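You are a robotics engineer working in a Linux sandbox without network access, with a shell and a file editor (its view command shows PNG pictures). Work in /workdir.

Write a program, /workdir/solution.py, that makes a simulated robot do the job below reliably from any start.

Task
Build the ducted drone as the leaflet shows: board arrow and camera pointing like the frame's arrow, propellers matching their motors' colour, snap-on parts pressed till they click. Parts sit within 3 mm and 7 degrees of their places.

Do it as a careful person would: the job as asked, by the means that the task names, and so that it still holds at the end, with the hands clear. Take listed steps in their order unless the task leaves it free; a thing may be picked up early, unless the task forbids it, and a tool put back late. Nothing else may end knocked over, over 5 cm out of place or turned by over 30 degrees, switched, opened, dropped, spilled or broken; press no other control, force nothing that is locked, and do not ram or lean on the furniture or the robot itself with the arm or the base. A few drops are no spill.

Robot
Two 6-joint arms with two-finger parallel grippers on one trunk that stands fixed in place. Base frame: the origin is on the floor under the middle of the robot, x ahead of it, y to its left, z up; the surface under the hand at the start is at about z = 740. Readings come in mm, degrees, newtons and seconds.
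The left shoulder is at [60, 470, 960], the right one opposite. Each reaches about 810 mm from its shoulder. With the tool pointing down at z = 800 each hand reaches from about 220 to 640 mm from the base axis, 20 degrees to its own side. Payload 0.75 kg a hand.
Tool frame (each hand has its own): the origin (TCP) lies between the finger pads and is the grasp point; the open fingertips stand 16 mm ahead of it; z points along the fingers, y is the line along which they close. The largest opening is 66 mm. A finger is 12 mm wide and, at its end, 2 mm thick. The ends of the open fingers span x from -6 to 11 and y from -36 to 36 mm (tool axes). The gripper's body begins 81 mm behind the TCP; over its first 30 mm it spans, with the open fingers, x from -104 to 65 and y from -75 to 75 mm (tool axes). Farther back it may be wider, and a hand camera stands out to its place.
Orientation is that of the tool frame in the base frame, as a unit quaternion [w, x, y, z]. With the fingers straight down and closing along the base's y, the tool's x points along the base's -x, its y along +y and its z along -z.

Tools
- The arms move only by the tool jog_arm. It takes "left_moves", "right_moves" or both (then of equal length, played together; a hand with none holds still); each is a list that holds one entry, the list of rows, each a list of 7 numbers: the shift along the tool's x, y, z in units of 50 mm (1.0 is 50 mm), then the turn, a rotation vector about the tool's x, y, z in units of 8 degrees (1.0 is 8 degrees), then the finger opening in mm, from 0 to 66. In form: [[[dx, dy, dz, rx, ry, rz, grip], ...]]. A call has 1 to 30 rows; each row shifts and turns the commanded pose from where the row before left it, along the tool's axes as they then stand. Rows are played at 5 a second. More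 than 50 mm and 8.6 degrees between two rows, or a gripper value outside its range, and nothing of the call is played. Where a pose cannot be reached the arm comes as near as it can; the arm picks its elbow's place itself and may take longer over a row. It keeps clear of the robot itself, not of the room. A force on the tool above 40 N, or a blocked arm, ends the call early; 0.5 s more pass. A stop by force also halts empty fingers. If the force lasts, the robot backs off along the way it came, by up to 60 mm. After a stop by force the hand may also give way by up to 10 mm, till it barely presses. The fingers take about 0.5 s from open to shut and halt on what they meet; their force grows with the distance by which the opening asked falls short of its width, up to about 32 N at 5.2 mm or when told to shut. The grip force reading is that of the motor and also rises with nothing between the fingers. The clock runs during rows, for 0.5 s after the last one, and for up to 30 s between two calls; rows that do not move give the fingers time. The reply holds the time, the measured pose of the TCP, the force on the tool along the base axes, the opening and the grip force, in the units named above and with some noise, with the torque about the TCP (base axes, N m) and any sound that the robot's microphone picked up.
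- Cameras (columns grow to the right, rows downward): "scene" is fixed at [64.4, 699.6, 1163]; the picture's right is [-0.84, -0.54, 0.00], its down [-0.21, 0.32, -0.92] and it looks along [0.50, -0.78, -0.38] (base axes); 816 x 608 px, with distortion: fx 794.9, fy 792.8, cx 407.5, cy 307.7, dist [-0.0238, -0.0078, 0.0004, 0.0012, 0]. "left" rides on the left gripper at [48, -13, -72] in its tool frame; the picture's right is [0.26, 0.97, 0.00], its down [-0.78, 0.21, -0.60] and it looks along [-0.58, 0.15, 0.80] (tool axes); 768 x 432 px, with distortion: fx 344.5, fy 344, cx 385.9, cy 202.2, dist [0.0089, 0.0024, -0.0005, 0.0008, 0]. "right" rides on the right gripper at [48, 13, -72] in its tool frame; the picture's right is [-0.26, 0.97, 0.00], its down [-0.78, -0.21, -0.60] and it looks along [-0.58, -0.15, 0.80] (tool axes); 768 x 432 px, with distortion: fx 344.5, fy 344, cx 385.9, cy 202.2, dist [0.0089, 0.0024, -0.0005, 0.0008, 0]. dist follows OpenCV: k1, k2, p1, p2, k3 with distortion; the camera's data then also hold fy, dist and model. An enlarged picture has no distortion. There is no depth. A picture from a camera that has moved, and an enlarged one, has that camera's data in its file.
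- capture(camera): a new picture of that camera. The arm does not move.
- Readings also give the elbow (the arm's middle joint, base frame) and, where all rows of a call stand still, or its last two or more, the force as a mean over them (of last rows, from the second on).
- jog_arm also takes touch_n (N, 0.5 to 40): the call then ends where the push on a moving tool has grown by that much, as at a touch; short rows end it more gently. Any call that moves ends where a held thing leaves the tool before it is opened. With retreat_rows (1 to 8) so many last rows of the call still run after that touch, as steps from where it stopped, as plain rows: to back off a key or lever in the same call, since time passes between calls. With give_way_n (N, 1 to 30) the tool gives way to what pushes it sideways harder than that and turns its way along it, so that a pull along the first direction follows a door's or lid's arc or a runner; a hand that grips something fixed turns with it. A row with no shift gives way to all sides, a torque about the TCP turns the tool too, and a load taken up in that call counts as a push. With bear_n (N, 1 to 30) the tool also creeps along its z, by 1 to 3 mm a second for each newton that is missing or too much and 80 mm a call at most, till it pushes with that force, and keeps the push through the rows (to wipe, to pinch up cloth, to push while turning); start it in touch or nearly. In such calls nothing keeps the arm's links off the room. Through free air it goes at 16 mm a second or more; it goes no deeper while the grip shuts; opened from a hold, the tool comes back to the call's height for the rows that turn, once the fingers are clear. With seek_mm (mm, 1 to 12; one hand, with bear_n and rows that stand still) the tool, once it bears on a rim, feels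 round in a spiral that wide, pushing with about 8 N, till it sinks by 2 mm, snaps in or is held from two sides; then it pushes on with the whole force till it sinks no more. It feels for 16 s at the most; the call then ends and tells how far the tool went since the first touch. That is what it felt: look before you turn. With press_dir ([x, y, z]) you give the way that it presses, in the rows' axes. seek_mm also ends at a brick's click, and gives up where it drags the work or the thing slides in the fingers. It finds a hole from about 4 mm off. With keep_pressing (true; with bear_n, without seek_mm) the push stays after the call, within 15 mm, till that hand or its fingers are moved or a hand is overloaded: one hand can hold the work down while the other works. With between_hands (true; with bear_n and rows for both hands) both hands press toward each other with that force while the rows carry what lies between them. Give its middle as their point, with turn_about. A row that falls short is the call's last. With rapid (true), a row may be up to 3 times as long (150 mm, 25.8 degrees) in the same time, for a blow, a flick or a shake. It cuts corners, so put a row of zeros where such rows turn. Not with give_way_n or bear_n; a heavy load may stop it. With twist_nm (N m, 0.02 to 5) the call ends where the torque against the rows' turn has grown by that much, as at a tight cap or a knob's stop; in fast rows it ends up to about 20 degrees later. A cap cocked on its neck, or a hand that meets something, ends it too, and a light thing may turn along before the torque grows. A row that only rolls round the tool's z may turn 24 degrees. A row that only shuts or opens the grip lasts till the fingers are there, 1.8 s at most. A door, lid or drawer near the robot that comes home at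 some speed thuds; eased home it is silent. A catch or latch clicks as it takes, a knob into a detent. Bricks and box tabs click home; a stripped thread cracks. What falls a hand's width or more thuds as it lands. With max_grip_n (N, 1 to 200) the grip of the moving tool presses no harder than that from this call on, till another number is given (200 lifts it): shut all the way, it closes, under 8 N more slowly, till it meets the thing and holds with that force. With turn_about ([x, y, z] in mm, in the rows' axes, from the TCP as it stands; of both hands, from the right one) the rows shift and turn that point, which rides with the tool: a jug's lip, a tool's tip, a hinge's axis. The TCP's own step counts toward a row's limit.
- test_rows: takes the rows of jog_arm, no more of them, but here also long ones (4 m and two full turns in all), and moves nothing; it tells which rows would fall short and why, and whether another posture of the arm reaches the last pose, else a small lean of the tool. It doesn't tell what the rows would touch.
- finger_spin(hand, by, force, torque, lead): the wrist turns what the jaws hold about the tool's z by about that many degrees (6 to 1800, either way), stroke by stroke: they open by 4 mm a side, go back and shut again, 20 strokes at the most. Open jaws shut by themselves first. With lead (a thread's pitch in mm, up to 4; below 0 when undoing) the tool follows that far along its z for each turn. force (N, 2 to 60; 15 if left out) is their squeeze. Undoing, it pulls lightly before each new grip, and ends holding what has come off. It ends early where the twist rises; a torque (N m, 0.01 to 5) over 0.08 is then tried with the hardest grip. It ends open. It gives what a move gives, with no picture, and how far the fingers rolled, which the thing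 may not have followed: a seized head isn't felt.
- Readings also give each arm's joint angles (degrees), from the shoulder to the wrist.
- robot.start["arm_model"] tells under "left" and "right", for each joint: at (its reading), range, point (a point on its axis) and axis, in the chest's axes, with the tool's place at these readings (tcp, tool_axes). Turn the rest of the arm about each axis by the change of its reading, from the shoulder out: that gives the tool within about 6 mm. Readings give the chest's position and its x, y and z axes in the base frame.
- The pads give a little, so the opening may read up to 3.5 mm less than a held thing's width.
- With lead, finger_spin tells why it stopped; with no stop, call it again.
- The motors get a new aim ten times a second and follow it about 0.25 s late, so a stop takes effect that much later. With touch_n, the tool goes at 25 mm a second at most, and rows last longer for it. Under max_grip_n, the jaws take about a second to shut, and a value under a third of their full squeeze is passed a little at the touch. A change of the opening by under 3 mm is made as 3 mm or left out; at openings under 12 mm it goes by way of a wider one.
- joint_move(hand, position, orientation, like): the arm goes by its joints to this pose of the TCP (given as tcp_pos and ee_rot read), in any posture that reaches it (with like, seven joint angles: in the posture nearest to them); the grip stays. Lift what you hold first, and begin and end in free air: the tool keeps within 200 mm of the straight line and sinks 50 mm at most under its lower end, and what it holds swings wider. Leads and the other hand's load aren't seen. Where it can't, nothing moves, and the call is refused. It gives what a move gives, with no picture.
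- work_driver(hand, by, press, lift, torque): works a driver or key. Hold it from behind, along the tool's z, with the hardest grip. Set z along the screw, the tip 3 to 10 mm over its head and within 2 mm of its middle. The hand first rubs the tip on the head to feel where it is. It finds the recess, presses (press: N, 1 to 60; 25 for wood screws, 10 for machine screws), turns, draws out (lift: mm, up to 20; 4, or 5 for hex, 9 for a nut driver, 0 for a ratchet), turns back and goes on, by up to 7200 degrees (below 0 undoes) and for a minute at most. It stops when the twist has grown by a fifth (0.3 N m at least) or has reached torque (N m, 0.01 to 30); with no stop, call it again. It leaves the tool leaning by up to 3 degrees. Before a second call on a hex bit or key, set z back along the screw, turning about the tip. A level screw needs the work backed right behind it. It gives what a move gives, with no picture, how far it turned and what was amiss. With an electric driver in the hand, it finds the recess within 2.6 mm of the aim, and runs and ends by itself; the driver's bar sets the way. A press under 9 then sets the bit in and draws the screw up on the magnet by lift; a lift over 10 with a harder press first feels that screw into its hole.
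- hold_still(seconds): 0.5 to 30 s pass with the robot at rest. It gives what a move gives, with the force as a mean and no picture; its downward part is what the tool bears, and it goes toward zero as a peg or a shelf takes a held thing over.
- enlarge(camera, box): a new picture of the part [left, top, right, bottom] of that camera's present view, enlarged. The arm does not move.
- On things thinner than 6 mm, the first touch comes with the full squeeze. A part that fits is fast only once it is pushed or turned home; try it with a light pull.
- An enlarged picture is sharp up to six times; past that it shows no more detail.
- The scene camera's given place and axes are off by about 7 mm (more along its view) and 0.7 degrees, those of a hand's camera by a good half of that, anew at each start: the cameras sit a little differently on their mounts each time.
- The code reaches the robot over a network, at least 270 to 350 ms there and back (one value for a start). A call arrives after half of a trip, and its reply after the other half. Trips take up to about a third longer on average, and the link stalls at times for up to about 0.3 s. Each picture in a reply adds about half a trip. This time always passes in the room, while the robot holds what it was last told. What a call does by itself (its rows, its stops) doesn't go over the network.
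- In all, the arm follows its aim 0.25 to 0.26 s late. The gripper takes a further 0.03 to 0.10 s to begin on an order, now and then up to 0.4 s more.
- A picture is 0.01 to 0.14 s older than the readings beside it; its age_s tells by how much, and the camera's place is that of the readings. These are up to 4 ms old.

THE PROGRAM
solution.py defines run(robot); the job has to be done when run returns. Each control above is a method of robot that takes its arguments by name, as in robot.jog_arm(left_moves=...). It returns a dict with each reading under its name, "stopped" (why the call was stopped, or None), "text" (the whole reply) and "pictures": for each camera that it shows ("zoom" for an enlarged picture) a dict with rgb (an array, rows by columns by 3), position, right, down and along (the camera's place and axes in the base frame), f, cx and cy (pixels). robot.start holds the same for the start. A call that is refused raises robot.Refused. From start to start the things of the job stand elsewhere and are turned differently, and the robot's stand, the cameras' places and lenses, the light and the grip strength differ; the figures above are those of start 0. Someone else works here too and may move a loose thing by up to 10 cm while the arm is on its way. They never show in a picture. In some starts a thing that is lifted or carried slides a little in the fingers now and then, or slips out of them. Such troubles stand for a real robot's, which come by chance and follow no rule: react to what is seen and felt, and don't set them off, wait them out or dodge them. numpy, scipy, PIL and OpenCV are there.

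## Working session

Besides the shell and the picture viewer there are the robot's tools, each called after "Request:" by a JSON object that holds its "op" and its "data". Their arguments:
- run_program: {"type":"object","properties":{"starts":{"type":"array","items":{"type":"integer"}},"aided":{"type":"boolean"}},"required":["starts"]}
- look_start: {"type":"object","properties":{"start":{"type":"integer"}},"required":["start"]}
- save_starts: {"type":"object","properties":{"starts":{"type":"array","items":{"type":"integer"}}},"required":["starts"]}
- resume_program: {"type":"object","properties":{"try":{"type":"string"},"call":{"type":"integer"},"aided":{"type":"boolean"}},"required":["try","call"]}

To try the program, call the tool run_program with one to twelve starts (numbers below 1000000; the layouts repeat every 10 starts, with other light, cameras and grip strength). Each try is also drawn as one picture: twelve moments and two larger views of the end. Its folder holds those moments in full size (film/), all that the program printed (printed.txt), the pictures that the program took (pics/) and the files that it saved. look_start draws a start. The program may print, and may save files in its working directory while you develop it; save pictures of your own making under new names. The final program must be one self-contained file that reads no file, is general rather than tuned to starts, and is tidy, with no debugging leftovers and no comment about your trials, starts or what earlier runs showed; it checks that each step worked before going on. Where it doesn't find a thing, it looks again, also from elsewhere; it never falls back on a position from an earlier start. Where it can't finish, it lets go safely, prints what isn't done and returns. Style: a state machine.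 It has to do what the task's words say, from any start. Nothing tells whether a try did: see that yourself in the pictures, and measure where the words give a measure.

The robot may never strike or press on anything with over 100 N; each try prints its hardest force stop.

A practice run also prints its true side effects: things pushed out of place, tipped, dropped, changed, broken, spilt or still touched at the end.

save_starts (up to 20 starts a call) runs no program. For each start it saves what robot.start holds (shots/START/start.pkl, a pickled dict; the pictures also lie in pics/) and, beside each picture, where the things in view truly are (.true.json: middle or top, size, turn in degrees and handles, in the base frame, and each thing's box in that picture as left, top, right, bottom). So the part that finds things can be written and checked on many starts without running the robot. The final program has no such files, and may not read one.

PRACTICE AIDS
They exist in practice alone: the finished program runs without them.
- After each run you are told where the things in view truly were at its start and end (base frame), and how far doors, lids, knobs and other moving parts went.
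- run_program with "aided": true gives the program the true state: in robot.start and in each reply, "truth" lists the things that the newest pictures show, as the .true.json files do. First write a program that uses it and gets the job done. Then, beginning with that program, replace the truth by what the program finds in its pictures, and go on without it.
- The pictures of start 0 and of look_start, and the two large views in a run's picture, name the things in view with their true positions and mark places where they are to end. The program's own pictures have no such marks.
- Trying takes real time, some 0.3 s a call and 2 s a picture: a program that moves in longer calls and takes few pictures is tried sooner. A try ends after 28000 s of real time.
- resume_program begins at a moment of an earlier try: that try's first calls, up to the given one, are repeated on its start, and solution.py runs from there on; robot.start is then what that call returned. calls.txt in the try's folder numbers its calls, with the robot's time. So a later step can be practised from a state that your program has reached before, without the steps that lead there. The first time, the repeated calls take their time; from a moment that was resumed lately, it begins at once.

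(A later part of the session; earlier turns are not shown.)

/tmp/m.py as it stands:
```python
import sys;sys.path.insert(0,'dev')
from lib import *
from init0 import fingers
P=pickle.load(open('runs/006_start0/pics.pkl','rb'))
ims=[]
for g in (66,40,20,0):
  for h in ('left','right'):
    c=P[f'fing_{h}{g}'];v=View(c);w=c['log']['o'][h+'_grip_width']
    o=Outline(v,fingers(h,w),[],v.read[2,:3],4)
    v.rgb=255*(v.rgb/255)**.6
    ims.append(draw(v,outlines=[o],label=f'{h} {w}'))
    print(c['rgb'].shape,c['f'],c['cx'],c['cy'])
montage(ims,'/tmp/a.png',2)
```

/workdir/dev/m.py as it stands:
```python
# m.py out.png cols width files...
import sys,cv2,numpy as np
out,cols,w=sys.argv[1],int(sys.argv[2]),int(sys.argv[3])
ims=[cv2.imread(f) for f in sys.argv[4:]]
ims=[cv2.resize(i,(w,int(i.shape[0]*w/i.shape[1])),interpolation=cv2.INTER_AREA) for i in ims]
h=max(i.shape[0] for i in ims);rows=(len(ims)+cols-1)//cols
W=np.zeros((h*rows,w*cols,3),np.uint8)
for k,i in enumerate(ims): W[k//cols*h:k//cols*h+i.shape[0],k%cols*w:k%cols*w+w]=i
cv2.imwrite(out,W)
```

Request:
{"op": "run_program", "data": {"starts": [50,51,52,53,54,55,56,57,58,59,62,65]}}

```text
start 50: the program ran to its end; ended at 2009 s after 1328 calls; force stops 0; side effects: none; picture: runs/027_start50/film.png
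truly, at the start (base frame, mm): ducted drone frame middle [528.0, -92.0, 756.0], turned -90.0 degrees; flight board middle [426.0, -342.0, 746.0], turned -57.0 degrees; propeller duct middle [377.0, 72.0, 753.0], turned -97.0 degrees; propeller duct middle [385.0, -189.0, 753.0], turned -73.0 degrees; propeller duct middle [618.0, -285.0, 753.0], turned -90.0 degrees; propeller duct middle [545.0, 60.0, 753.0], turned -61.0 degrees; push-on propeller middle [428.0, 254.0, 748.0], turned -90.0 degrees; push-on propeller middle [579.0, 239.0, 748.0], turned -93.0 degrees; push-on propeller middle [636.0, 209.0, 748.0], turned -112.0 degrees; push-on propeller middle [521.0, 200.0, 748.0], turned -127.0 degrees; camera canopy middle [683.0, -406.0, 754.0], turned -90.0 degrees; clip-in battery middle [515.0, -414.0, 749.0], turned -4.0 degrees; video antenna middle [708.0, 199.0, 762.0], turned -86.0 degrees; thumb nut middle [450.0, 337.0, 746.0], turned -90.0 degrees; thumb nut middle [508.0, 337.0, 746.0], turned -90.0 degrees; spacer middle [450.0, 387.0, 752.0], turned -90.0 degrees
truly, at the end (base frame, mm): ducted drone frame middle [419.0, -175.0, 756.0], turned -51.0 degrees; propeller duct middle [498.0, -186.0, 760.0], turned -141.0 degrees; propeller duct middle [414.0, -254.0, 760.0], turned -51.0 degrees; propeller duct middle [341.0, -163.0, 760.0], turned 39.0 degrees; propeller duct middle [425.0, -96.0, 760.0], turned -141.0 degrees; push-on propeller middle [341.0, -163.0, 772.0], turned 129.0 degrees; push-on propeller middle [425.0, -96.0, 772.0], turned 130.0 degrees; push-on propeller middle [498.0, -186.0, 772.0], turned 129.0 degrees; push-on propeller middle [414.0, -254.0, 772.0], turned 129.0 degrees; camera canopy middle [419.0, -175.0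, 762.0], turned -51.0 degrees; clip-in battery middle [419.0, -175.0, 780.0], turned -51.0 degrees; video antenna middle [458.0, -144.0, 770.0], turned -171.0 degrees; spacer middle [450.0, 387.0, 752.0], turned -90.0 degrees; thumb nut middle [450.0, 337.0, 746.0], turned -90.0 degrees; top plate middle [480.0, 475.0, 748.0], turned -95.0 degrees; spacer middle [508.0, 387.0, 752.0], turned -90.0 degrees
Setback: the arm was stopped: stopped in row 2 (right hand): the held thing left the tool; the commanded pose is now the measured one
The drone is built.

start 51: the program ran to its end; ended at 1928 s after 1250 calls; force stops 0; side effects: none; picture: runs/027_start51/film.png
truly, at the start (base frame, mm): ducted drone frame middle [569.0, -67.0, 756.0], turned -87.0 degrees; flight board middle [467.0, -438.0, 746.0], turned -65.0 degrees; propeller duct middle [441.0, 78.0, 753.0], turned -105.0 degrees; propeller duct middle [453.0, -256.0, 753.0], turned -80.0 degrees; propeller duct middle [599.0, -266.0, 753.0], turned -89.0 degrees; propeller duct middle [566.0, 97.0, 753.0], turned -68.0 degrees; push-on propeller middle [455.0, 263.0, 748.0], turned -86.0 degrees; push-on propeller middle [580.0, 255.0, 748.0], turned -115.0 degrees; push-on propeller middle [660.0, 179.0, 748.0], turned -108.0 degrees; push-on propeller middle [421.0, 207.0, 748.0], turned -87.0 degrees; camera canopy middle [583.0, -395.0, 754.0], turned -110.0 degrees; clip-in battery middle [502.0, -362.0, 749.0], turned 16.0 degrees; video antenna middle [722.0, 244.0, 762.0], turned -120.0 degrees; thumb nut middle [450.0, 337.0, 746.0], turned -90.0 degrees; spacer middle [450.0, 387.0, 752.0], turned -90.0 degrees; thumb nut middle [508.0, 337.0, 746.0], turned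 -90.0 degrees
truly, at the end (base frame, mm): ducted drone frame middle [417.0, -176.0, 756.0], turned -51.0 degrees; propeller duct middle [496.0, -186.0, 760.0], turned -141.0 degrees; propeller duct middle [412.0, -255.0, 760.0], turned -51.0 degrees; propeller duct middle [338.0, -165.0, 760.0], turned -50.0 degrees; propeller duct middle [422.0, -96.0, 760.0], turned -141.0 degrees; push-on propeller middle [338.0, -165.0, 772.0], turned 129.0 degrees; push-on propeller middle [422.0, -96.0, 772.0], turned 130.0 degrees; push-on propeller middle [496.0, -186.0, 772.0], turned 129.0 degrees; push-on propeller middle [412.0, -255.0, 772.0], turned 130.0 degrees; camera canopy middle [416.0, -176.0, 762.0], turned -51.0 degrees; clip-in battery middle [417.0, -176.0, 780.0], turned 130.0 degrees; video antenna middle [455.0, -144.0, 770.0], turned 145.0 degrees; spacer middle [450.0, 387.0, 752.0], turned -90.0 degrees; thumb nut middle [450.0, 337.0, 746.0], turned -90.0 degrees; top plate middle [480.0, 475.0, 748.0], turned -95.0 degrees; spacer middle [508.0, 387.0, 752.0], turned -90.0 degrees
The drone is built.

start 52: the program ran to its end; ended at 1776 s after 1255 calls; force stops 0; side effects: none; picture: runs/027_start52/film.png
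truly, at the start (base frame, mm): ducted drone frame middle [555.0, -118.0, 756.0], turned -95.0 degrees; flight board middle [468.0, -388.0, 746.0], turned -72.0 degrees; propeller duct middle [367.0, 0.0, 753.0], turned -73.0 degrees; propeller duct middle [372.0, -217.0, 753.0], turned -120.0 degrees; propeller duct middle [634.0, -310.0, 753.0], turned -91.0 degrees; propeller duct middle [654.0, 93.0, 753.0], turned -80.0 degrees; push-on propeller middle [460.0, 124.0, 748.0], turned -79.0 degrees; push-on propeller middle [676.0, 214.0, 748.0], turned -81.0 degrees; push-on propeller middle [601.0, 208.0, 748.0], turned -79.0 degrees; push-on propeller middle [462.0, 218.0, 748.0], turned -67.0 degrees; camera canopy middle [631.0, -398.0, 754.0], turned -104.0 degrees; clip-in battery middle [530.0, -399.0, 749.0], turned -4.0 degrees; video antenna middle [570.0, 135.0, 762.0], turned -122.0 degrees; thumb nut middle [450.0, 337.0, 746.0], turned -90.0 degrees; thumb nut middle [508.0, 337.0, 746.0], turned -90.0 degrees; thumb nut middle [566.0, 337.0, 746.0], turned -90.0 degrees
truly, at the end (base frame, mm): ducted drone frame middle [418.0, -173.0, 756.0], turned -49.0 degrees; propeller duct middle [416.0, -252.0, 760.0], turned -50.0 degrees; propeller duct middle [339.0, -165.0, 760.0], turned -139.0 degrees; propeller duct middle [497.0, -181.0, 760.0], turned -139.0 degrees; propeller duct middle [421.0, -94.0, 760.0], turned -139.0 degrees; push-on propeller middle [339.0, -165.0, 772.0], turned 131.0 degrees; push-on propeller middle [421.0, -94.0, 772.0], turned 132.0 degrees; push-on propeller middle [497.0, -181.0, 772.0], turned 131.0 degrees; push-on propeller middle [416.0, -252.0, 772.0], turned 131.0 degrees; camera canopy middle [418.0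, -174.0, 762.0], turned -49.0 degrees; clip-in battery middle [418.0, -173.0, 780.0], turned -49.0 degrees; video antenna middle [455.0, -141.0, 770.0], turned 115.0 degrees; thumb nut middle [450.0, 337.0, 746.0], turned -90.0 degrees; thumb nut middle [508.0, 337.0, 746.0], turned -90.0 degrees; spacer middle [566.0, 387.0, 752.0], turned -90.0 degrees; thumb nut middle [566.0, 337.0, 746.0], turned -90.0 degrees
The drone is built.

start 53: the program ran to its end; ended at 1887 s after 1281 calls; force stops 0; side effects: none; picture: runs/027_start53/film.png
truly, at the start (base frame, mm): ducted drone frame middle [566.0, -56.0, 756.0], turned -108.0 degrees; flight board middle [449.0, -356.0, 746.0], turned -84.0 degrees; propeller duct middle [393.0, 67.0, 753.0], turned -92.0 degrees; propeller duct middle [394.0, -173.0, 753.0], turned -57.0 degrees; propeller duct middle [592.0, -249.0, 753.0], turned -116.0 degrees; propeller duct middle [630.0, 99.0, 753.0], turned -86.0 degrees; push-on propeller middle [452.0, 166.0, 748.0], turned -107.0 degrees; push-on propeller middle [579.0, 246.0, 748.0], turned -106.0 degrees; push-on propeller middle [644.0, 218.0, 748.0], turned -102.0 degrees; push-on propeller middle [530.0, 141.0, 748.0], turned -76.0 degrees; camera canopy middle [614.0, -356.0, 754.0], turned -102.0 degrees; clip-in battery middle [527.0, -423.0, 749.0], turned -10.0 degrees; video antenna middle [712.0, 208.0, 762.0], turned -76.0 degrees; thumb nut middle [450.0, 337.0, 746.0], turned -90.0 degrees; spacer middle [450.0, 387.0, 752.0], turned -90.0 degrees; thumb nut middle [508.0, 337.0, 746.0], turned -90.0 degrees
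truly, at the end (base frame, mm): ducted drone frame middle [411.0, -182.0, 756.0], turned -48.0 degrees; propeller duct middle [490.0, -189.0, 760.0], turned -138.0 degrees; propeller duct middle [410.0, -261.0, 760.0], turned -48.0 degrees; propeller duct middle [332.0, -175.0, 760.0], turned -138.0 degrees; propeller duct middle [412.0, -102.0, 760.0], turned -138.0 degrees; push-on propeller middle [332.0, -175.0, 772.0], turned 132.0 degrees; push-on propeller middle [410.0, -261.0, 772.0], turned 132.0 degrees; push-on propeller middle [490.0, -189.0, 772.0], turned 131.0 degrees; push-on propeller middle [412.0, -102.0, 772.0], turned 133.0 degrees; camera canopy middle [410.0, -182.0, 762.0], turned -48.0 degrees; clip-in battery middle [411.0, -182.0, 780.0], turned -48.0 degrees; video antenna middle [447.0, -149.0, 770.0], turned -155.0 degrees; spacer middle [450.0, 387.0, 752.0], turned -90.0 degrees; thumb nut middle [450.0, 337.0, 746.0], turned -90.0 degrees; spacer middle [508.0, 387.0, 752.0], turned -90.0 degrees; top plate middle [480.0, 475.0, 748.0], turned -95.0 degrees
The drone is built.

start 54: the program ran to its end; ended at 2098 s after 1411 calls; force stops 0; side effects: none; picture: runs/027_start54/film.png
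truly, at the start (base frame, mm): ducted drone frame middle [531.0, -91.0, 756.0], turned -72.0 degrees; flight board middle [461.0, -423.0, 746.0], turned -55.0 degrees; propeller duct middle [477.0, 100.0, 753.0], turned -82.0 degrees; propeller duct middle [462.0, -289.0, 753.0], turned -76.0 degrees; propeller duct middle [652.0, -268.0, 753.0], turned -99.0 degrees; propeller duct middle [649.0, 67.0, 753.0], turned -80.0 degrees; push-on propeller middle [353.0, 142.0, 748.0], turned -113.0 degrees; push-on propeller middle [456.0, 228.0, 748.0], turned -74.0 degrees; push-on propeller middle [649.0, 202.0, 748.0], turned -79.0 degrees; push-on propeller middle [553.0, 250.0, 748.0], turned -71.0 degrees; camera canopy middle [632.0, -401.0, 754.0], turned -84.0 degrees; clip-in battery middle [520.0, -418.0, 749.0], turned 7.0 degrees; video antenna middle [553.0, 145.0, 762.0], turned -69.0 degrees; thumb nut middle [450.0, 337.0, 746.0], turned -90.0 degrees; thumb nut middle [508.0, 337.0, 746.0], turned -90.0 degrees; spacer middle [450.0, 387.0, 752.0], turned -90.0 degrees
truly, at the end (base frame, mm): ducted drone frame middle [412.0, -181.0, 756.0], turned -49.0 degrees; propeller duct middle [333.0, -173.0, 760.0], turned -139.0 degrees; propeller duct middle [410.0, -261.0, 760.0], turned -49.0 degrees; propeller duct middle [491.0, -189.0, 760.0], turned -50.0 degrees; propeller duct middle [414.0, -102.0, 760.0], turned -140.0 degrees; push-on propeller middle [333.0, -173.0, 772.0], turned 131.0 degrees; push-on propeller middle [410.0, -261.0, 772.0], turned 131.0 degrees; push-on propeller middle [491.0, -189.0, 772.0], turned 130.0 degrees; push-on propeller middle [414.0, -102.0, 772.0], turned 131.0 degrees; camera canopy middle [412.0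, -182.0, 762.0], turned -49.0 degrees; clip-in battery middle [412.0, -181.0, 780.0], turned 131.0 degrees; video antenna middle [449.0, -149.0, 770.0], turned -122.0 degrees; spacer middle [450.0, 387.0, 752.0], turned -90.0 degrees; thumb nut middle [450.0, 337.0, 746.0], turned -90.0 degrees; top plate middle [480.0, 475.0, 748.0], turned -95.0 degrees; thumb nut middle [508.0, 337.0, 746.0], turned -90.0 degrees
Setback: the fingers did not get down round the duct
Setback: the arm was stopped: stopped in row 7 (right hand): the held thing left the tool; the commanded pose is now the measured one
The drone is built.

start 55: the program ran to its end; ended at 1639 s after 713 calls; force stops 0; side effects: none; picture: runs/027_start55/film.png
truly, at the start (base frame, mm): ducted drone frame middle [561.0, -122.0, 756.0], turned -91.0 degrees; flight board middle [324.0, -356.0, 746.0], turned -79.0 degrees; propeller duct middle [398.0, 54.0, 753.0], turned -67.0 degrees; propeller duct middle [402.0, -255.0, 753.0], turned -68.0 degrees; propeller duct middle [578.0, -258.0, 753.0], turned -92.0 degrees; propeller duct middle [520.0, 81.0, 753.0], turned -76.0 degrees; push-on propeller middle [322.0, 196.0, 748.0], turned -50.0 degrees; push-on propeller middle [607.0, 242.0, 748.0], turned -98.0 degrees; push-on propeller middle [612.0, 90.0, 748.0], turned -101.0 degrees; push-on propeller middle [479.0, 225.0, 748.0], turned -109.0 degrees; camera canopy middle [610.0, -416.0, 754.0], turned -89.0 degrees; clip-in battery middle [547.0, -366.0, 749.0], turned 6.0 degrees; video antenna middle [662.0, 257.0, 762.0], turned -63.0 degrees; thumb nut middle [450.0, 337.0, 746.0], turned -90.0 degrees; thumb nut middle [508.0, 337.0, 746.0], turned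 -90.0 degrees; spacer middle [450.0, 387.0, 752.0], turned -90.0 degrees
truly, at the end (base frame, mm): ducted drone frame middle [414.0, -169.0, 756.0], turned -49.0 degrees; propeller duct middle [493.0, -177.0, 760.0], turned -139.0 degrees; propeller duct middle [335.0, -161.0, 760.0], turned -48.0 degrees; propeller duct middle [411.0, -248.0, 760.0], turned -49.0 degrees; propeller duct middle [319.0, 0.0, 753.0], turned -97.0 degrees; push-on propeller middle [322.0, 196.0, 748.0], turned -50.0 degrees; push-on propeller middle [607.0, 242.0, 748.0], turned -98.0 degrees; push-on propeller middle [612.0, 90.0, 748.0], turned -101.0 degrees; push-on propeller middle [479.0, 225.0, 748.0], turned -109.0 degrees; camera canopy middle [413.0, -169.0, 762.0], turned -49.0 degrees; video antenna middle [662.0, 257.0, 762.0], turned -63.0 degrees; spacer middle [450.0, 387.0, 752.0], turned -90.0 degrees; thumb nut middle [450.0, 337.0, 746.0], turned -90.0 degrees; top plate middle [480.0, 475.0, 748.0], turned -95.0 degrees; spacer middle [508.0, 387.0, 752.0], turned -90.0 degrees; thumb nut middle [508.0, 337.0, 746.0], turned -90.0 degrees
    if time.process_time()>globals().get('CPU',700) or _LOG['calls']>globals().get('CALLS',2600): raise RuntimeError('Error: dev limit')
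RuntimeError: Error: dev limit

start 56: the program ran to its end; ended at 2100 s after 1438 calls; force stops 0; side effects: none; picture: runs/027_start56/film.png
truly, at the start (base frame, mm): ducted drone frame middle [524.0, -111.0, 756.0], turned -86.0 degrees; flight board middle [324.0, -291.0, 746.0], turned -79.0 degrees; propeller duct middle [439.0, 102.0, 753.0], turned -65.0 degrees; propeller duct middle [490.0, -264.0, 753.0], turned -66.0 degrees; propeller duct middle [676.0, -264.0, 753.0], turned -98.0 degrees; propeller duct middle [573.0, 108.0, 753.0], turned -103.0 degrees; push-on propeller middle [358.0, 222.0, 748.0], turned -91.0 degrees; push-on propeller middle [571.0, 213.0, 748.0], turned -90.0 degrees; push-on propeller middle [620.0, 216.0, 748.0], turned -89.0 degrees; push-on propeller middle [468.0, 240.0, 748.0], turned -101.0 degrees; camera canopy middle [607.0, -360.0, 754.0], turned -82.0 degrees; clip-in battery middle [504.0, -418.0, 749.0], turned -13.0 degrees; video antenna middle [678.0, 191.0, 762.0], turned -68.0 degrees; thumb nut middle [450.0, 337.0, 746.0], turned -90.0 degrees; thumb nut middle [508.0, 337.0, 746.0], turned -90.0 degrees; spacer middle [450.0, 387.0, 752.0], turned -90.0 degrees
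truly, at the end (base frame, mm): ducted drone frame middle [413.0, -177.0, 756.0], turned -50.0 degrees; propeller duct middle [334.0, -167.0, 760.0], turned -141.0 degrees; propeller duct middle [408.0, -256.0, 760.0], turned -50.0 degrees; propeller duct middle [417.0, -98.0, 760.0], turned -51.0 degrees; propeller duct middle [491.0, -187.0, 760.0], turned -141.0 degrees; push-on propeller middle [334.0, -167.0, 772.0], turned 130.0 degrees; push-on propeller middle [417.0, -98.0, 772.0], turned 130.0 degrees; push-on propeller middle [491.0, -187.0, 772.0], turned 129.0 degrees; push-on propeller middle [408.0, -256.0, 772.0], turned 130.0 degrees; camera canopy middle [412.0, -177.0, 762.0], turned -50.0 degrees; clip-in battery middle [413.0, -177.0, 780.0], turned -50.0 degrees; video antenna middle [450.0, -145.0, 770.0], turned 174.0 degrees; spacer middle [450.0, 387.0, 752.0], turned -90.0 degrees; thumb nut middle [450.0, 337.0, 746.0], turned -90.0 degrees; top plate middle [480.0, 475.0, 748.0], turned -95.0 degrees; spacer middle [508.0, 387.0, 752.0], turned -90.0 degrees
The drone is built.

start 57: the program ran to its end; ended at 2240 s after 1425 calls; force stops 0; side effects: none; picture: runs/027_start57/film.png
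truly, at the start (base frame, mm): ducted drone frame middle [587.0, -107.0, 756.0], turned -75.0 degrees; flight board middle [496.0, -429.0, 746.0], turned -104.0 degrees; propeller duct middle [500.0, 65.0, 753.0], turned -112.0 degrees; propeller duct middle [418.0, -257.0, 753.0], turned -114.0 degrees; propeller duct middle [624.0, -265.0, 753.0], turned -96.0 degrees; propeller duct middle [637.0, 60.0, 753.0], turned -92.0 degrees; push-on propeller middle [423.0, 239.0, 748.0], turned -111.0 degrees; push-on propeller middle [553.0, 258.0, 748.0], turned -78.0 degrees; push-on propeller middle [623.0, 240.0, 748.0], turned -67.0 degrees; push-on propeller middle [501.0, 195.0, 748.0], turned -111.0 degrees; camera canopy middle [645.0, -353.0, 754.0], turned -84.0 degrees; clip-in battery middle [553.0, -395.0, 749.0], turned 25.0 degrees; video antenna middle [656.0, 176.0, 762.0], turned -118.0 degrees; thumb nut middle [450.0, 337.0, 746.0], turned -90.0 degrees; thumb nut middle [508.0, 337.0, 746.0], turned -90.0 degrees; spacer middle [450.0, 387.0, 752.0], turned -90.0 degrees
truly, at the end (base frame, mm): ducted drone frame middle [413.0, -176.0, 756.0], turned -49.0 degrees; propeller duct middle [334.0, -168.0, 760.0], turned -140.0 degrees; propeller duct middle [410.0, -255.0, 760.0], turned -139.0 degrees; propeller duct middle [492.0, -185.0, 760.0], turned -48.0 degrees; propeller duct middle [416.0, -97.0, 760.0], turned -139.0 degrees; push-on propeller middle [334.0, -168.0, 772.0], turned 130.0 degrees; push-on propeller middle [416.0, -97.0, 772.0], turned 131.0 degrees; push-on propeller middle [492.0, -185.0, 772.0], turned 130.0 degrees; push-on propeller middle [410.0, -255.0, 772.0], turned 131.0 degrees; camera canopy middle [413.0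, -177.0, 762.0], turned -49.0 degrees; clip-in battery middle [413.0, -176.0, 780.0], turned 131.0 degrees; video antenna middle [450.0, -144.0, 770.0], turned 176.0 degrees; spacer middle [450.0, 387.0, 752.0], turned -90.0 degrees; thumb nut middle [450.0, 337.0, 746.0], turned -90.0 degrees; top plate middle [480.0, 475.0, 748.0], turned -95.0 degrees; spacer middle [508.0, 387.0, 752.0], turned -90.0 degrees
Setback: the arm was stopped: stopped in row 6 (right hand): the held thing left the tool; the commanded pose is now the measured one
Setback: the arm was stopped: stopped in row 6 (right hand): the held thing left the tool; the commanded pose is now the measured one
The drone is built.

start 58: the program ran to its end; ended at 2385 s after 1562 calls; force stops 0; side effects: none; picture: runs/027_start58/film.png
truly, at the start (base frame, mm): ducted drone frame middle [539.0, -114.0, 756.0], turned -54.0 degrees; flight board middle [550.0, -440.0, 746.0], turned -94.0 degrees; propeller duct middle [501.0, 55.0, 753.0], turned -80.0 degrees; propeller duct middle [469.0, -291.0, 753.0], turned -85.0 degrees; propeller duct middle [629.0, -292.0, 753.0], turned -104.0 degrees; propeller duct middle [637.0, 71.0, 753.0], turned -101.0 degrees; push-on propeller middle [395.0, 112.0, 748.0], turned -84.0 degrees; push-on propeller middle [443.0, 215.0, 748.0], turned -103.0 degrees; push-on propeller middle [672.0, 192.0, 748.0], turned -103.0 degrees; push-on propeller middle [527.0, 164.0, 748.0], turned -99.0 degrees; camera canopy middle [685.0, -413.0, 754.0], turned -99.0 degrees; clip-in battery middle [546.0, -369.0, 749.0], turned 1.0 degrees; video antenna middle [601.0, 145.0, 762.0], turned -78.0 degrees; thumb nut middle [450.0,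 337.0, 746.0], turned -90.0 degrees
truly, at the end (base frame, mm): ducted drone frame middle [380.0, -173.0, 756.0], turned -47.0 degrees; propeller duct middle [459.0, -179.0, 760.0], turned -48.0 degrees; propeller duct middle [380.0, -253.0, 760.0], turned -48.0 degrees; propeller duct middle [301.0, -167.0, 760.0], turned 42.0 degrees; propeller duct middle [381.0, -94.0, 760.0], turned 133.0 degrees; push-on propeller middle [301.0, -167.0, 772.0], turned 132.0 degrees; push-on propeller middle [380.0, -253.0, 772.0], turned 133.0 degrees; push-on propeller middle [459.0, -179.0, 772.0], turned 132.0 degrees; push-on propeller middle [381.0, -94.0, 772.0], turned 133.0 degrees; camera canopy middle [380.0, -174.0, 762.0], turned -47.0 degrees; clip-in battery middle [380.0, -173.0, 780.0], turned -47.0 degrees; video antenna middle [416.0, -140.0, 770.0], turned -103.0 degrees; thumb nut middle [450.0, 337.0, 746.0], turned -90.0 degrees; top plate middle [480.0, 475.0, 748.0], turned -95.0 degrees; spacer middle [508.0, 387.0, 752.0], turned -90.0 degrees; thumb nut middle [508.0, 337.0, 746.0], turned -90.0 degrees
The drone is built.

start 59: the program ran to its end; ended at 1921 s after 1309 calls; force stops 0; side effects: none; picture: runs/027_start59/film.png
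truly, at the start (base frame, mm): ducted drone frame middle [568.0, -104.0, 756.0], turned -106.0 degrees; flight board middle [365.0, -378.0, 746.0], turned -47.0 degrees; propeller duct middle [471.0, 88.0, 753.0], turned -68.0 degrees; propeller duct middle [407.0, -259.0, 753.0], turned -86.0 degrees; propeller duct middle [528.0, -268.0, 753.0], turned -51.0 degrees; propeller duct middle [602.0, 115.0, 753.0], turned -91.0 degrees; push-on propeller middle [368.0, 140.0, 748.0], turned -123.0 degrees; push-on propeller middle [549.0, 214.0, 748.0], turned -94.0 degrees; push-on propeller middle [605.0, 228.0, 748.0], turned -94.0 degrees; push-on propeller middle [466.0, 208.0, 748.0], turned -112.0 degrees; camera canopy middle [720.0, -379.0, 754.0], turned -77.0 degrees; clip-in battery middle [543.0, -429.0, 749.0], turned 13.0 degrees; video antenna middle [663.0, 228.0, 762.0], turned -118.0 degrees; thumb nut middle [450.0, 337.0, 746.0], turned -90.0 degrees; thumb nut middle [508.0, 337.0, 746.0], turned -90.0 degrees; spacer middle [450.0, 387.0, 752.0], turned -90.0 degrees
truly, at the end (base frame, mm): ducted drone frame middle [406.0, -170.0, 756.0], turned -50.0 degrees; propeller duct middle [484.0, -181.0, 760.0], turned -140.0 degrees; propeller duct middle [327.0, -160.0, 760.0], turned -50.0 degrees; propeller duct middle [401.0, -250.0, 760.0], turned -50.0 degrees; propeller duct middle [410.0, -91.0, 760.0], turned -50.0 degrees; push-on propeller middle [327.0, -160.0, 772.0], turned 130.0 degrees; push-on propeller middle [410.0, -91.0, 772.0], turned 130.0 degrees; push-on propeller middle [484.0, -181.0, 772.0], turned 130.0 degrees; push-on propeller middle [401.0, -250.0, 772.0], turned 131.0 degrees; camera canopy middle [405.0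, -171.0, 762.0], turned -50.0 degrees; clip-in battery middle [406.0, -170.0, 780.0], turned 130.0 degrees; video antenna middle [443.0, -139.0, 770.0], turned 115.0 degrees; spacer middle [450.0, 387.0, 752.0], turned -90.0 degrees; thumb nut middle [450.0, 337.0, 746.0], turned -90.0 degrees; top plate middle [480.0, 475.0, 748.0], turned -95.0 degrees; spacer middle [508.0, 387.0, 752.0], turned -90.0 degrees
The drone is built.

start 62: the program ran to its end; ended at 1888 s after 1251 calls; force stops 0; side effects: none; picture: runs/027_start62/film.png
truly, at the start (base frame, mm): ducted drone frame middle [555.0, -118.0, 756.0], turned -95.0 degrees; flight board middle [468.0, -388.0, 746.0], turned -72.0 degrees; propeller duct middle [367.0, 0.0, 753.0], turned -73.0 degrees; propeller duct middle [372.0, -217.0, 753.0], turned -120.0 degrees; propeller duct middle [634.0, -310.0, 753.0], turned -91.0 degrees; propeller duct middle [654.0, 93.0, 753.0], turned -80.0 degrees; push-on propeller middle [460.0, 124.0, 748.0], turned -79.0 degrees; push-on propeller middle [676.0, 214.0, 748.0], turned -81.0 degrees; push-on propeller middle [601.0, 208.0, 748.0], turned -79.0 degrees; push-on propeller middle [462.0, 218.0, 748.0], turned -67.0 degrees; camera canopy middle [631.0, -398.0, 754.0], turned -104.0 degrees; clip-in battery middle [530.0, -399.0, 749.0], turned -4.0 degrees; video antenna middle [570.0, 135.0, 762.0], turned -122.0 degrees; motor arm middle [450.0, 875.0, 760.0], turned 90.0 degrees; motor arm middle [518.0, 893.0, 760.0], turned -90.0 degrees; bottom plate middle [549.0, 665.0, 765.0], turned -90.0 degrees
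truly, at the end (base frame, mm): ducted drone frame middle [419.0, -176.0, 756.0], turned -51.0 degrees; propeller duct middle [415.0, -255.0, 760.0], turned -51.0 degrees; propeller duct middle [341.0, -165.0, 760.0], turned -140.0 degrees; propeller duct middle [498.0, -186.0, 760.0], turned -51.0 degrees; propeller duct middle [424.0, -96.0, 760.0], turned -141.0 degrees; push-on propeller middle [341.0, -165.0, 772.0], turned 129.0 degrees; push-on propeller middle [424.0, -96.0, 772.0], turned 130.0 degrees; push-on propeller middle [498.0, -186.0, 772.0], turned 129.0 degrees; push-on propeller middle [415.0, -255.0, 772.0], turned 130.0 degrees; camera canopy middle [419.0, -176.0, 762.0], turned -51.0 degrees; clip-in battery middle [419.0, -176.0, 780.0], turned -51.0 degrees; video antenna middle [457.0, -144.0, 770.0], turned -156.0 degrees; spacer middle [450.0, 387.0, 752.0], turned -90.0 degrees; thumb nut middle [450.0, 337.0, 746.0], turned -90.0 degrees; top plate middle [480.0, 475.0, 748.0], turned -95.0 degrees; spacer middle [508.0, 387.0, 752.0], turned -90.0 degrees
Setback: the arm was stopped: stopped in row 10 (right hand): the held thing left the tool; the commanded pose is now the measured one
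The drone is built.

start 65: the program ran to its end; ended at 2043 s after 1375 calls; force stops 0; side effects: none; picture: runs/027_start65/film.png
truly, at the start (base frame, mm): ducted drone frame middle [561.0, -122.0, 756.0], turned -91.0 degrees; flight board middle [324.0, -356.0, 746.0], turned -79.0 degrees; propeller duct middle [398.0, 54.0, 753.0], turned -67.0 degrees; propeller duct middle [402.0, -255.0, 753.0], turned -68.0 degrees; propeller duct middle [578.0, -258.0, 753.0], turned -92.0 degrees; propeller duct middle [520.0, 81.0, 753.0], turned -76.0 degrees; push-on propeller middle [322.0, 196.0, 748.0], turned -50.0 degrees; push-on propeller middle [607.0, 242.0, 748.0], turned -98.0 degrees; push-on propeller middle [612.0, 90.0, 748.0], turned -101.0 degrees; push-on propeller middle [479.0, 225.0, 748.0], turned -109.0 degrees; camera canopy middle [610.0, -416.0, 754.0], turned -89.0 degrees; clip-in battery middle [547.0, -366.0, 749.0], turned 6.0 degrees; video antenna middle [662.0, 257.0, 762.0], turned -63.0 degrees; thumb nut middle [450.0, 337.0, 746.0], turned -90.0 degrees; spacer middle [450.0, 387.0, 752.0], turned -90.0 degrees; thumb nut middle [508.0, 337.0, 746.0], turned -90.0 degrees
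truly, at the end (base frame, mm): ducted drone frame middle [422.0, -165.0, 756.0], turned -48.0 degrees; propeller duct middle [501.0, -172.0, 760.0], turned -138.0 degrees; propeller duct middle [343.0, -158.0, 760.0], turned -48.0 degrees; propeller duct middle [421.0, -244.0, 760.0], turned -48.0 degrees; propeller duct middle [423.0, -86.0, 760.0], turned -137.0 degrees; push-on propeller middle [343.0, -158.0, 772.0], turned 132.0 degrees; push-on propeller middle [423.0, -86.0, 772.0], turned 133.0 degrees; push-on propeller middle [501.0, -172.0, 772.0], turned 132.0 degrees; push-on propeller middle [421.0, -244.0, 772.0], turned 133.0 degrees; camera canopy middle [422.0, -166.0, 762.0], turned -48.0 degrees; clip-in battery middle [422.0, -165.0, 780.0], turned -47.0 degrees; video antenna middle [459.0, -132.0, 770.0], turned -93.0 degrees; spacer middle [450.0, 387.0, 752.0], turned -90.0 degrees; thumb nut middle [450.0, 337.0, 746.0], turned -90.0 degrees; top plate middle [480.0, 475.0, 748.0], turned -95.0 degrees; spacer middle [508.0, 387.0, 752.0], turned -90.0 degrees
Setback: the fingers did not get down round the duct
The drone is built.
```

```bash
cd /workdir; f=runs/027_start55/log.txt; n=$(grep -n "SET_DOWN" $f | tail -1 | cut -d: -f1); sed -n "$((n-10)),$((n+40))p" $f | cut -c1-200; grep -h "l duct table\|r duct table" $f | cut -c1-60 | head -40
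```

```text
CHOOSE c569 t=813.7 cpu=53 
APPROACH c569 t=813.7 cpu=53 left duct at [520.92  74.27] roll -20 lean 0 cost 2.0 q [-37.  67.  33.   0.  80. -20.] -> (array([320.,   0.]), 0)
  [121 c573 l duct table ok 0.78/0.52/0.51] n=1078 span=24.567989502393427 step [-0.25  4.68  0.61] [-0.13 -0.02 -0.1 ] sd [0.07 0.07 0.15] m=1
GRASP c573 t=818.2 cpu=53 
   glide to 26.0 c574: 34.3(1.1,-0.7) 33.1(0.3,-0.6) 30.5(1.0,-0.5) 28.3(-1.0,-0.6) 27.7(-1.5,-0.3) 25.3(-0.3,-0.1) ang [0.14 0.09 0.12]
  [122 c580 l duct table ok 0.80] n=1258 span=0.0 step [-0.02  0.22  0.4 ] [-0.1  -0.01  0.02] sd [0.05 0.05 0.1 ] m=1
   glide to 12.0 c580: 25.0(-0.5,-0.0) 21.5(-0.0,0.3) 21.5(-0.8,0.2) 18.0(0.9,0.8) 15.3(1.3,1.1) 13.4(-1.6,0.9) 12.6(-0.8,0.4) ang [0.21 0.17 0.14]
   glide to 0.0 c586: 12.6(-0.8,0.4) 8.7(1.0,0.7) 7.1(-0.6,-0.3) 5.7(-0.8,-0.4) 5.9(-1.7,-0.4) 4.1(-1.2,-0.6) 1.1(0.4,0.1) 1.0(0.3,0.1) -2.3(0.2,-0.1) ang [0.08 0.07 0.14]
CARRY c595 t=818.2 cpu=53 
  [123 c599 l duct hand ok 0.59] n=985 span=0.0 step [-0.19  0.39  3.04] [-0.25 -0.36 -0.12] sd [0.04 0.09 0.16] m=5 held [ 0.1   0.03 -2.35 -0.05 -0.44  0.09]
SET_DOWN c599 t=818.2 cpu=54 
   glide to -1.0 c600: 13.7(0.8,-0.4) 11.2(1.2,-0.3) 9.9(0.9,0.2) 7.1(0.8,0.7) 4.4(0.3,0.7) 2.4(-0.2,0.4) 1.5(-0.7,0.1) 0.5(-0.6,0.2) -0.4(-0.5,0.3) ang [0.37 0.25 0.36]
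  [124 c612 l duct table FAIL 0.31/0.29/0.27] n=795 span=45 step [-3.38  1.23 -2.17] [ 0.08 -0.03 -4.33] sd [0.11 0.13 0.25] m=3
SURVEY c614 t=818.2 cpu=54 
  HUNT [125 c618 suspect duct 0.32/1 0.31/1 0.26/8 0.26/4 0.22/11] at [318.  -2. 746.] lean 1 cpu 50
  HUNT [126 c619 suspect duct 0.19/111 0.18/108 0.17/109 0.17/110 0.17/109] at [174. -33. 791.] lean 111 cpu 50
  HUNT [127 c620 suspect duct 0.05/111 0.05/110 0.05/110 0.05/110 0.04/110] at [353. 130. 790.] lean 111 cpu 50
  HUNT [128 c621 suspect duct 0.09/157 0.08/156 0.06/136 0.06/135 0.06/135] at [430. 193. 774.] lean 157 cpu 51
SURVEY c621 t=896.7 cpu=105 
SURVEY c621 t=896.7 cpu=105 
  HUNT [129 c624 suspect duct 0.37/3 0.37/3 0.37/3 0.35/3 0.35/4] at [317.  -3. 750.] lean 3 cpu 47
  HUNT [130 c625 suspect duct 0.48/1 0.33/4 0.31/4 0.29/4 0.29/2] at [318.  -4. 752.] lean 1 cpu 47
  HUNT [131 c626 suspect duct 0.46/1 0.39/2 0.39/2 0.37/3 0.37/3] at [318.  -3. 752.] lean 1 cpu 47
  HUNT [132 c627 suspect duct 0.04/66 0.03/89 0.03/113 0.03/113 0.03/113] at [262.  51. 781.] lean 66 cpu 47
CONFIRM c627 t=953.4 cpu=153 
  HUNT [133 c629 confirm duct 0.32/1 0.00/3] at [318.  -2. 747.] lean 1 cpu 0
  areas ['0.16/1', '0.00/3']
  HUNT -> rejected
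SURVEY c629 t=1006.7 cpu=153 
  HUNT [134 c632 suspect duct 0.19/115 0.18/100 0.18/110 0.17/99 0.17/98] at [ 406. -269.  817.] lean 115 cpu 52
  HUNT [135 c633 suspect duct 0.10/40 0.10/113 0.10/89 0.10/88 0.09/90] at [ 413. -288.  808.] lean 40 cpu 52
  HUNT [136 c634 suspect duct 0.09/46 0.09/46 0.08/46 0.08/46 0.07/46] at [ 518. -359.  796.] lean 46 cpu 52
  HUNT [137 c635 suspect duct 0.12/89 0.08/89 0.08/65 0.07/46 0.07/45] at [ 729. -271.  776.] lean 89 cpu 52
SURVEY c635 t=1011.6 cpu=206 
  HUNT [138 c638 suspect duct 0.12/66 0.12/93 0.12/66 0.12/67 0.12/94] at [ 358. -148.  819.] lean 66 cpu 48
  HUNT [139 c639 suspect duct 0.12/90 0.09/92 0.08/92 0.08/90 0.08/92] at [ 359. -171.  813.] lean 90 cpu 48
  HUNT [140 c640 suspect duct 0.29/78 0.28/78 0.28/78 0.27/76 0.26/75] at [ 371. -265.  794.] lean 78 cpu 48
  HUNT [141 c641 suspect duct 0.23/115 0.22/116 0.21/111 0.20/109 0.20/116] at [ 440. -192.  804.] lean 115 cpu 48
SURVEY c641 t=1069.3 cpu=254 
  HUNT [142 c644 suspect duct 0.25/3 0.24/3 0.23/1 0.23/3 0.23/4] at [318.  -6. 752.] lean 3 cpu 48
  HUNT [143 c645 suspect duct 0.27/3 0.27/3 0.27/3 0.27/3 0.25/3] at [318.  -7. 753.] lean 3 cpu 48
  HUNT [144 c646 suspect duct 0.25/4 0.25/4 0.24/3 0.24/4 0.24/4] at [317.  -8. 754.] lean 4 cpu 48
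  HUNT [145 c647 suspect duct 0.36/18 0.31/21 0.26/21 0.25/20 0.16/118] at [ 493. -184.  760.] lean 18 cpu 48
CONFIRM c647 t=1122.5 cpu=303 
  HUNT [146 c649 confirm duct 0.00/13] at [ 489. -181.  754.] lean 13 cpu 0
  areas ['0.00/13']
  HUNT -> rejected
SURVEY c649 t=1178.5 cpu=303 
  HUNT [147 c653 suspect duct 0.10/179 0.09/45 0.08/45 0.08/45 0.08/88] at [318.   0. 750.] lean 179 cpu 39
  HUNT [148 c654 suspect duct 0.09/45 0.06/43 0.04/44 0.04/131 0.04/45] at [318.   8. 773.] lean 45 cpu 39
  HUNT [149 c655 suspect duct 0.39/8 0.35/9 0.35/12 0.32/174 0.32/174] at [ 469. -145.  787.] lean 8 cpu 39
  [1 c13 r duct table FAIL 0.37/0.27/0.31] n=1315 span=10 st
  [6 c18 r duct table ok 0.67/0.67/0.49] n=1087 span=10 step
  [8 c22 r duct table ok 0.70/0.49/0.50] n=1599 span=10 step
  [11 c25 r duct table FAIL 0.09/0.06/0.08] n=1375 span=10 s
  [13 c27 r duct table FAIL 0.05/0.06/0.03] n=1151 span=10 s
  [14 c28 r duct table FAIL 0.07/0.07/0.07] n=1145 span=10 s
  [16 c30 r duct table FAIL 0.06/0.05/0.06] n=1183 span=10 s
  [18 c32 r duct table FAIL 0.09/0.09/0.08] n=984 span=10 st
  [19 c34 r duct table ok 0.67/0.67/0.61] n=1101 span=30.864
  [21 c37 r duct table FAIL 0.05/0.05/0.05] n=944 span=10 st
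  [22 c38 r duct table FAIL 0.04/0.05/0.05] n=976 span=10 st
  [24 c40 r duct table ok 0.64/0.51/0.50] n=1165 span=10 ste
  [26 c42 r duct table FAIL 0.14/0.13/0.14] n=741 span=10 st
  [28 c46 l duct table ok 0.69/0.69/0.62] n=721 span=45 step
  [30 c48 l duct table FAIL ]
  [32 c50 l duct table ok 0.66/0.67/0.50] n=1133 span=30.949
  [34 c53 l duct table ok 0.71/0.51/0.47] n=1592 span=10 ste
  [51 c78 r duct table ok 0.78/0.78/0.57] n=1318 span=32.557
  [55 c86 r duct table ok 0.66/0.54/0.68] n=360 span=45 step
  [57 c90 r duct table ok 0.59/0.58/0.48] n=454 span=29.0891
  [61 c99 r duct table ok 0.80/0.54/0.61] n=1105 span=20.750
  [62 c105 r duct table ok 0.75] n=1410 span=0.0 step [-0.1 
  [64 c139 r duct table ok 0.75/0.52/0.51] n=1018 span=45 st
  [89 c323 r duct table ok 0.79/0.52/0.53] n=1281 span=16.96
  [90 c330 r duct table ok 0.78] n=1416 span=0.0 step [-0.03
  [97 c393 r duct table ok 0.82/0.57/0.58] n=1263 span=16.90
  [98 c399 r duct table ok 0.82] n=1404 span=0.0 step [ 0.09
  [107 c460 l duct table ok 0.71/0.52/0.53] n=1213 span=18.0
  [108 c464 l duct table ok 0.74] n=1404 span=0.0 step [ 0.2
  [111 c500 l duct table ok 0.59/0.41/0.18] n=1007 span=45 s
  [112 c504 r duct table ok 0.51/0.35/0.34] n=1083 span=24.6
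  [113 c506 r duct table FAIL 0.49] n=1417 span=0.0 step [ 0
  [114 c507 r duct table ok 0.49/0.36/0.36] n=1087 span=16.8
  [121 c573 l duct table ok 0.78/0.52/0.51] n=1078 span=24.5
  [122 c580 l duct table ok 0.80] n=1258 span=0.0 step [-0.0
  [124 c612 l duct table FAIL 0.31/0.29/0.27] n=795 span=45 
```

```bash
cd /workdir && d=runs/027_start55; python3 dev/m.py /tmp/a.png 3 600 $d/v123.jpg $d/v124.jpg $d/v125.jpg $d/v130.jpg $d/v133.jpg $d/v142.jpg $d/v111.jpg $d/v112.jpg $d/v114.jpg; ls $d/pics | head -5; cat dev/items.py; cat dev/lib.py
```

```text
000_left.json
000_left.png
000_right.json
000_right.png
000_scene.json
import sys;sys.path.insert(0,'dev')
from lib import *
SH={k.name:k.shape for k in KINDS}
for s in(-1,1): SH['finger',s]=FINGERS[s];SH['knuckle',s]=KNUCKLES[s]
def picture(run,call):
    calls=[int(l.split()[0]) for l in open(f'/workdir/runs/{run}/calls.txt') if 'enlarge' in l]
    fs=sorted(glob.glob(f'/workdir/runs/{run}/pics/*_zoom.png'),key=lambda f:int(os.path.basename(f).split('_')[0]))
    p=fs[calls.index(call)-len(calls)][:-4]
    d=json.load(open(p+'.json'));d['rgb']=np.array(Image.open(p+'.png').convert('RGB'));return d
def items(runs,cond=lambda it:it['ok']):
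    for run in runs:
        for it in pickle.load(open(f'/workdir/runs/{run}/log.pkl','rb'))['items']:
            if cond(it):
                it['run']=run;it['members']=[(SH[a],T) for a,T in it['members']];it['others']=[(SH[a],T) for a,T in it['others']];yield it
def view_of(it): return View(picture(it['run'],it['call']),it['gains'])
import glob,pickle,sys,os,json
def load(upto='z'):
    return ''.join(open(f).read() for f in sorted(glob.glob('/workdir/src/*.py')) if os.path.basename(f)[0]<=upto)
exec(compile(load(os.environ.get('UPTO','z')),'src','exec'))
np.set_printoptions(precision=2,suppress=True,linewidth=200)
from PIL import Image
def draw(view,fits=(),outlines=(),label='',scale=1):
    im=np.clip(view.rgb,0,255).astype(np.uint8)
    if scale!=1: im=cv2.resize(im,None,fx=scale,fy=scale,interpolation=cv2.INTER_CUBIC)
    def dots(px,hits):
        for p,h in zip(px,hits):
            q=(p+.5)*scale-.5
            cv2.circle(im,(int(round(q[0]*8)),int(round(q[1]*8))),6,(0,255,0) if h>.35 else (255,0,255),-1,cv2.LINE_AA,3)
    for f in fits:
        if hasattr(f,'outline'): dots(f.outline.pixels,f.hits)
    for o in outlines: dots(o.pixels,np.ones(len(o.pixels)))
    cv2.putText(im,label,(4,16),0,.55,(255,255,0),1,cv2.LINE_AA)
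    return im
def montage(ims,path,cols=2,w=None):
    if w: ims=[cv2.resize(i,(w,int(i.shape[0]*w/i.shape[1])),interpolation=cv2.INTER_AREA) for i in ims]
    h=max(i.shape[0] for i in ims);w=max(i.shape[1] for i in ims);rows=(len(ims)+cols-1)//cols
    W=np.zeros((h*rows,w*cols,3),np.uint8)
    for i,im in enumerate(ims): W[i//cols*h:i//cols*h+im.shape[0],i%cols*w:i%cols*w+im.shape[1]]=im
    Image.fromarray(W).save(path)
def crop(im,px,m=25,scale=1):
    lo=np.maximum(px.min(0)*scale-m,0).astype(int);hi=(px.max(0)*scale+m).astype(int)
    return im[lo[1]:hi[1],lo[0]:hi[0]]
```

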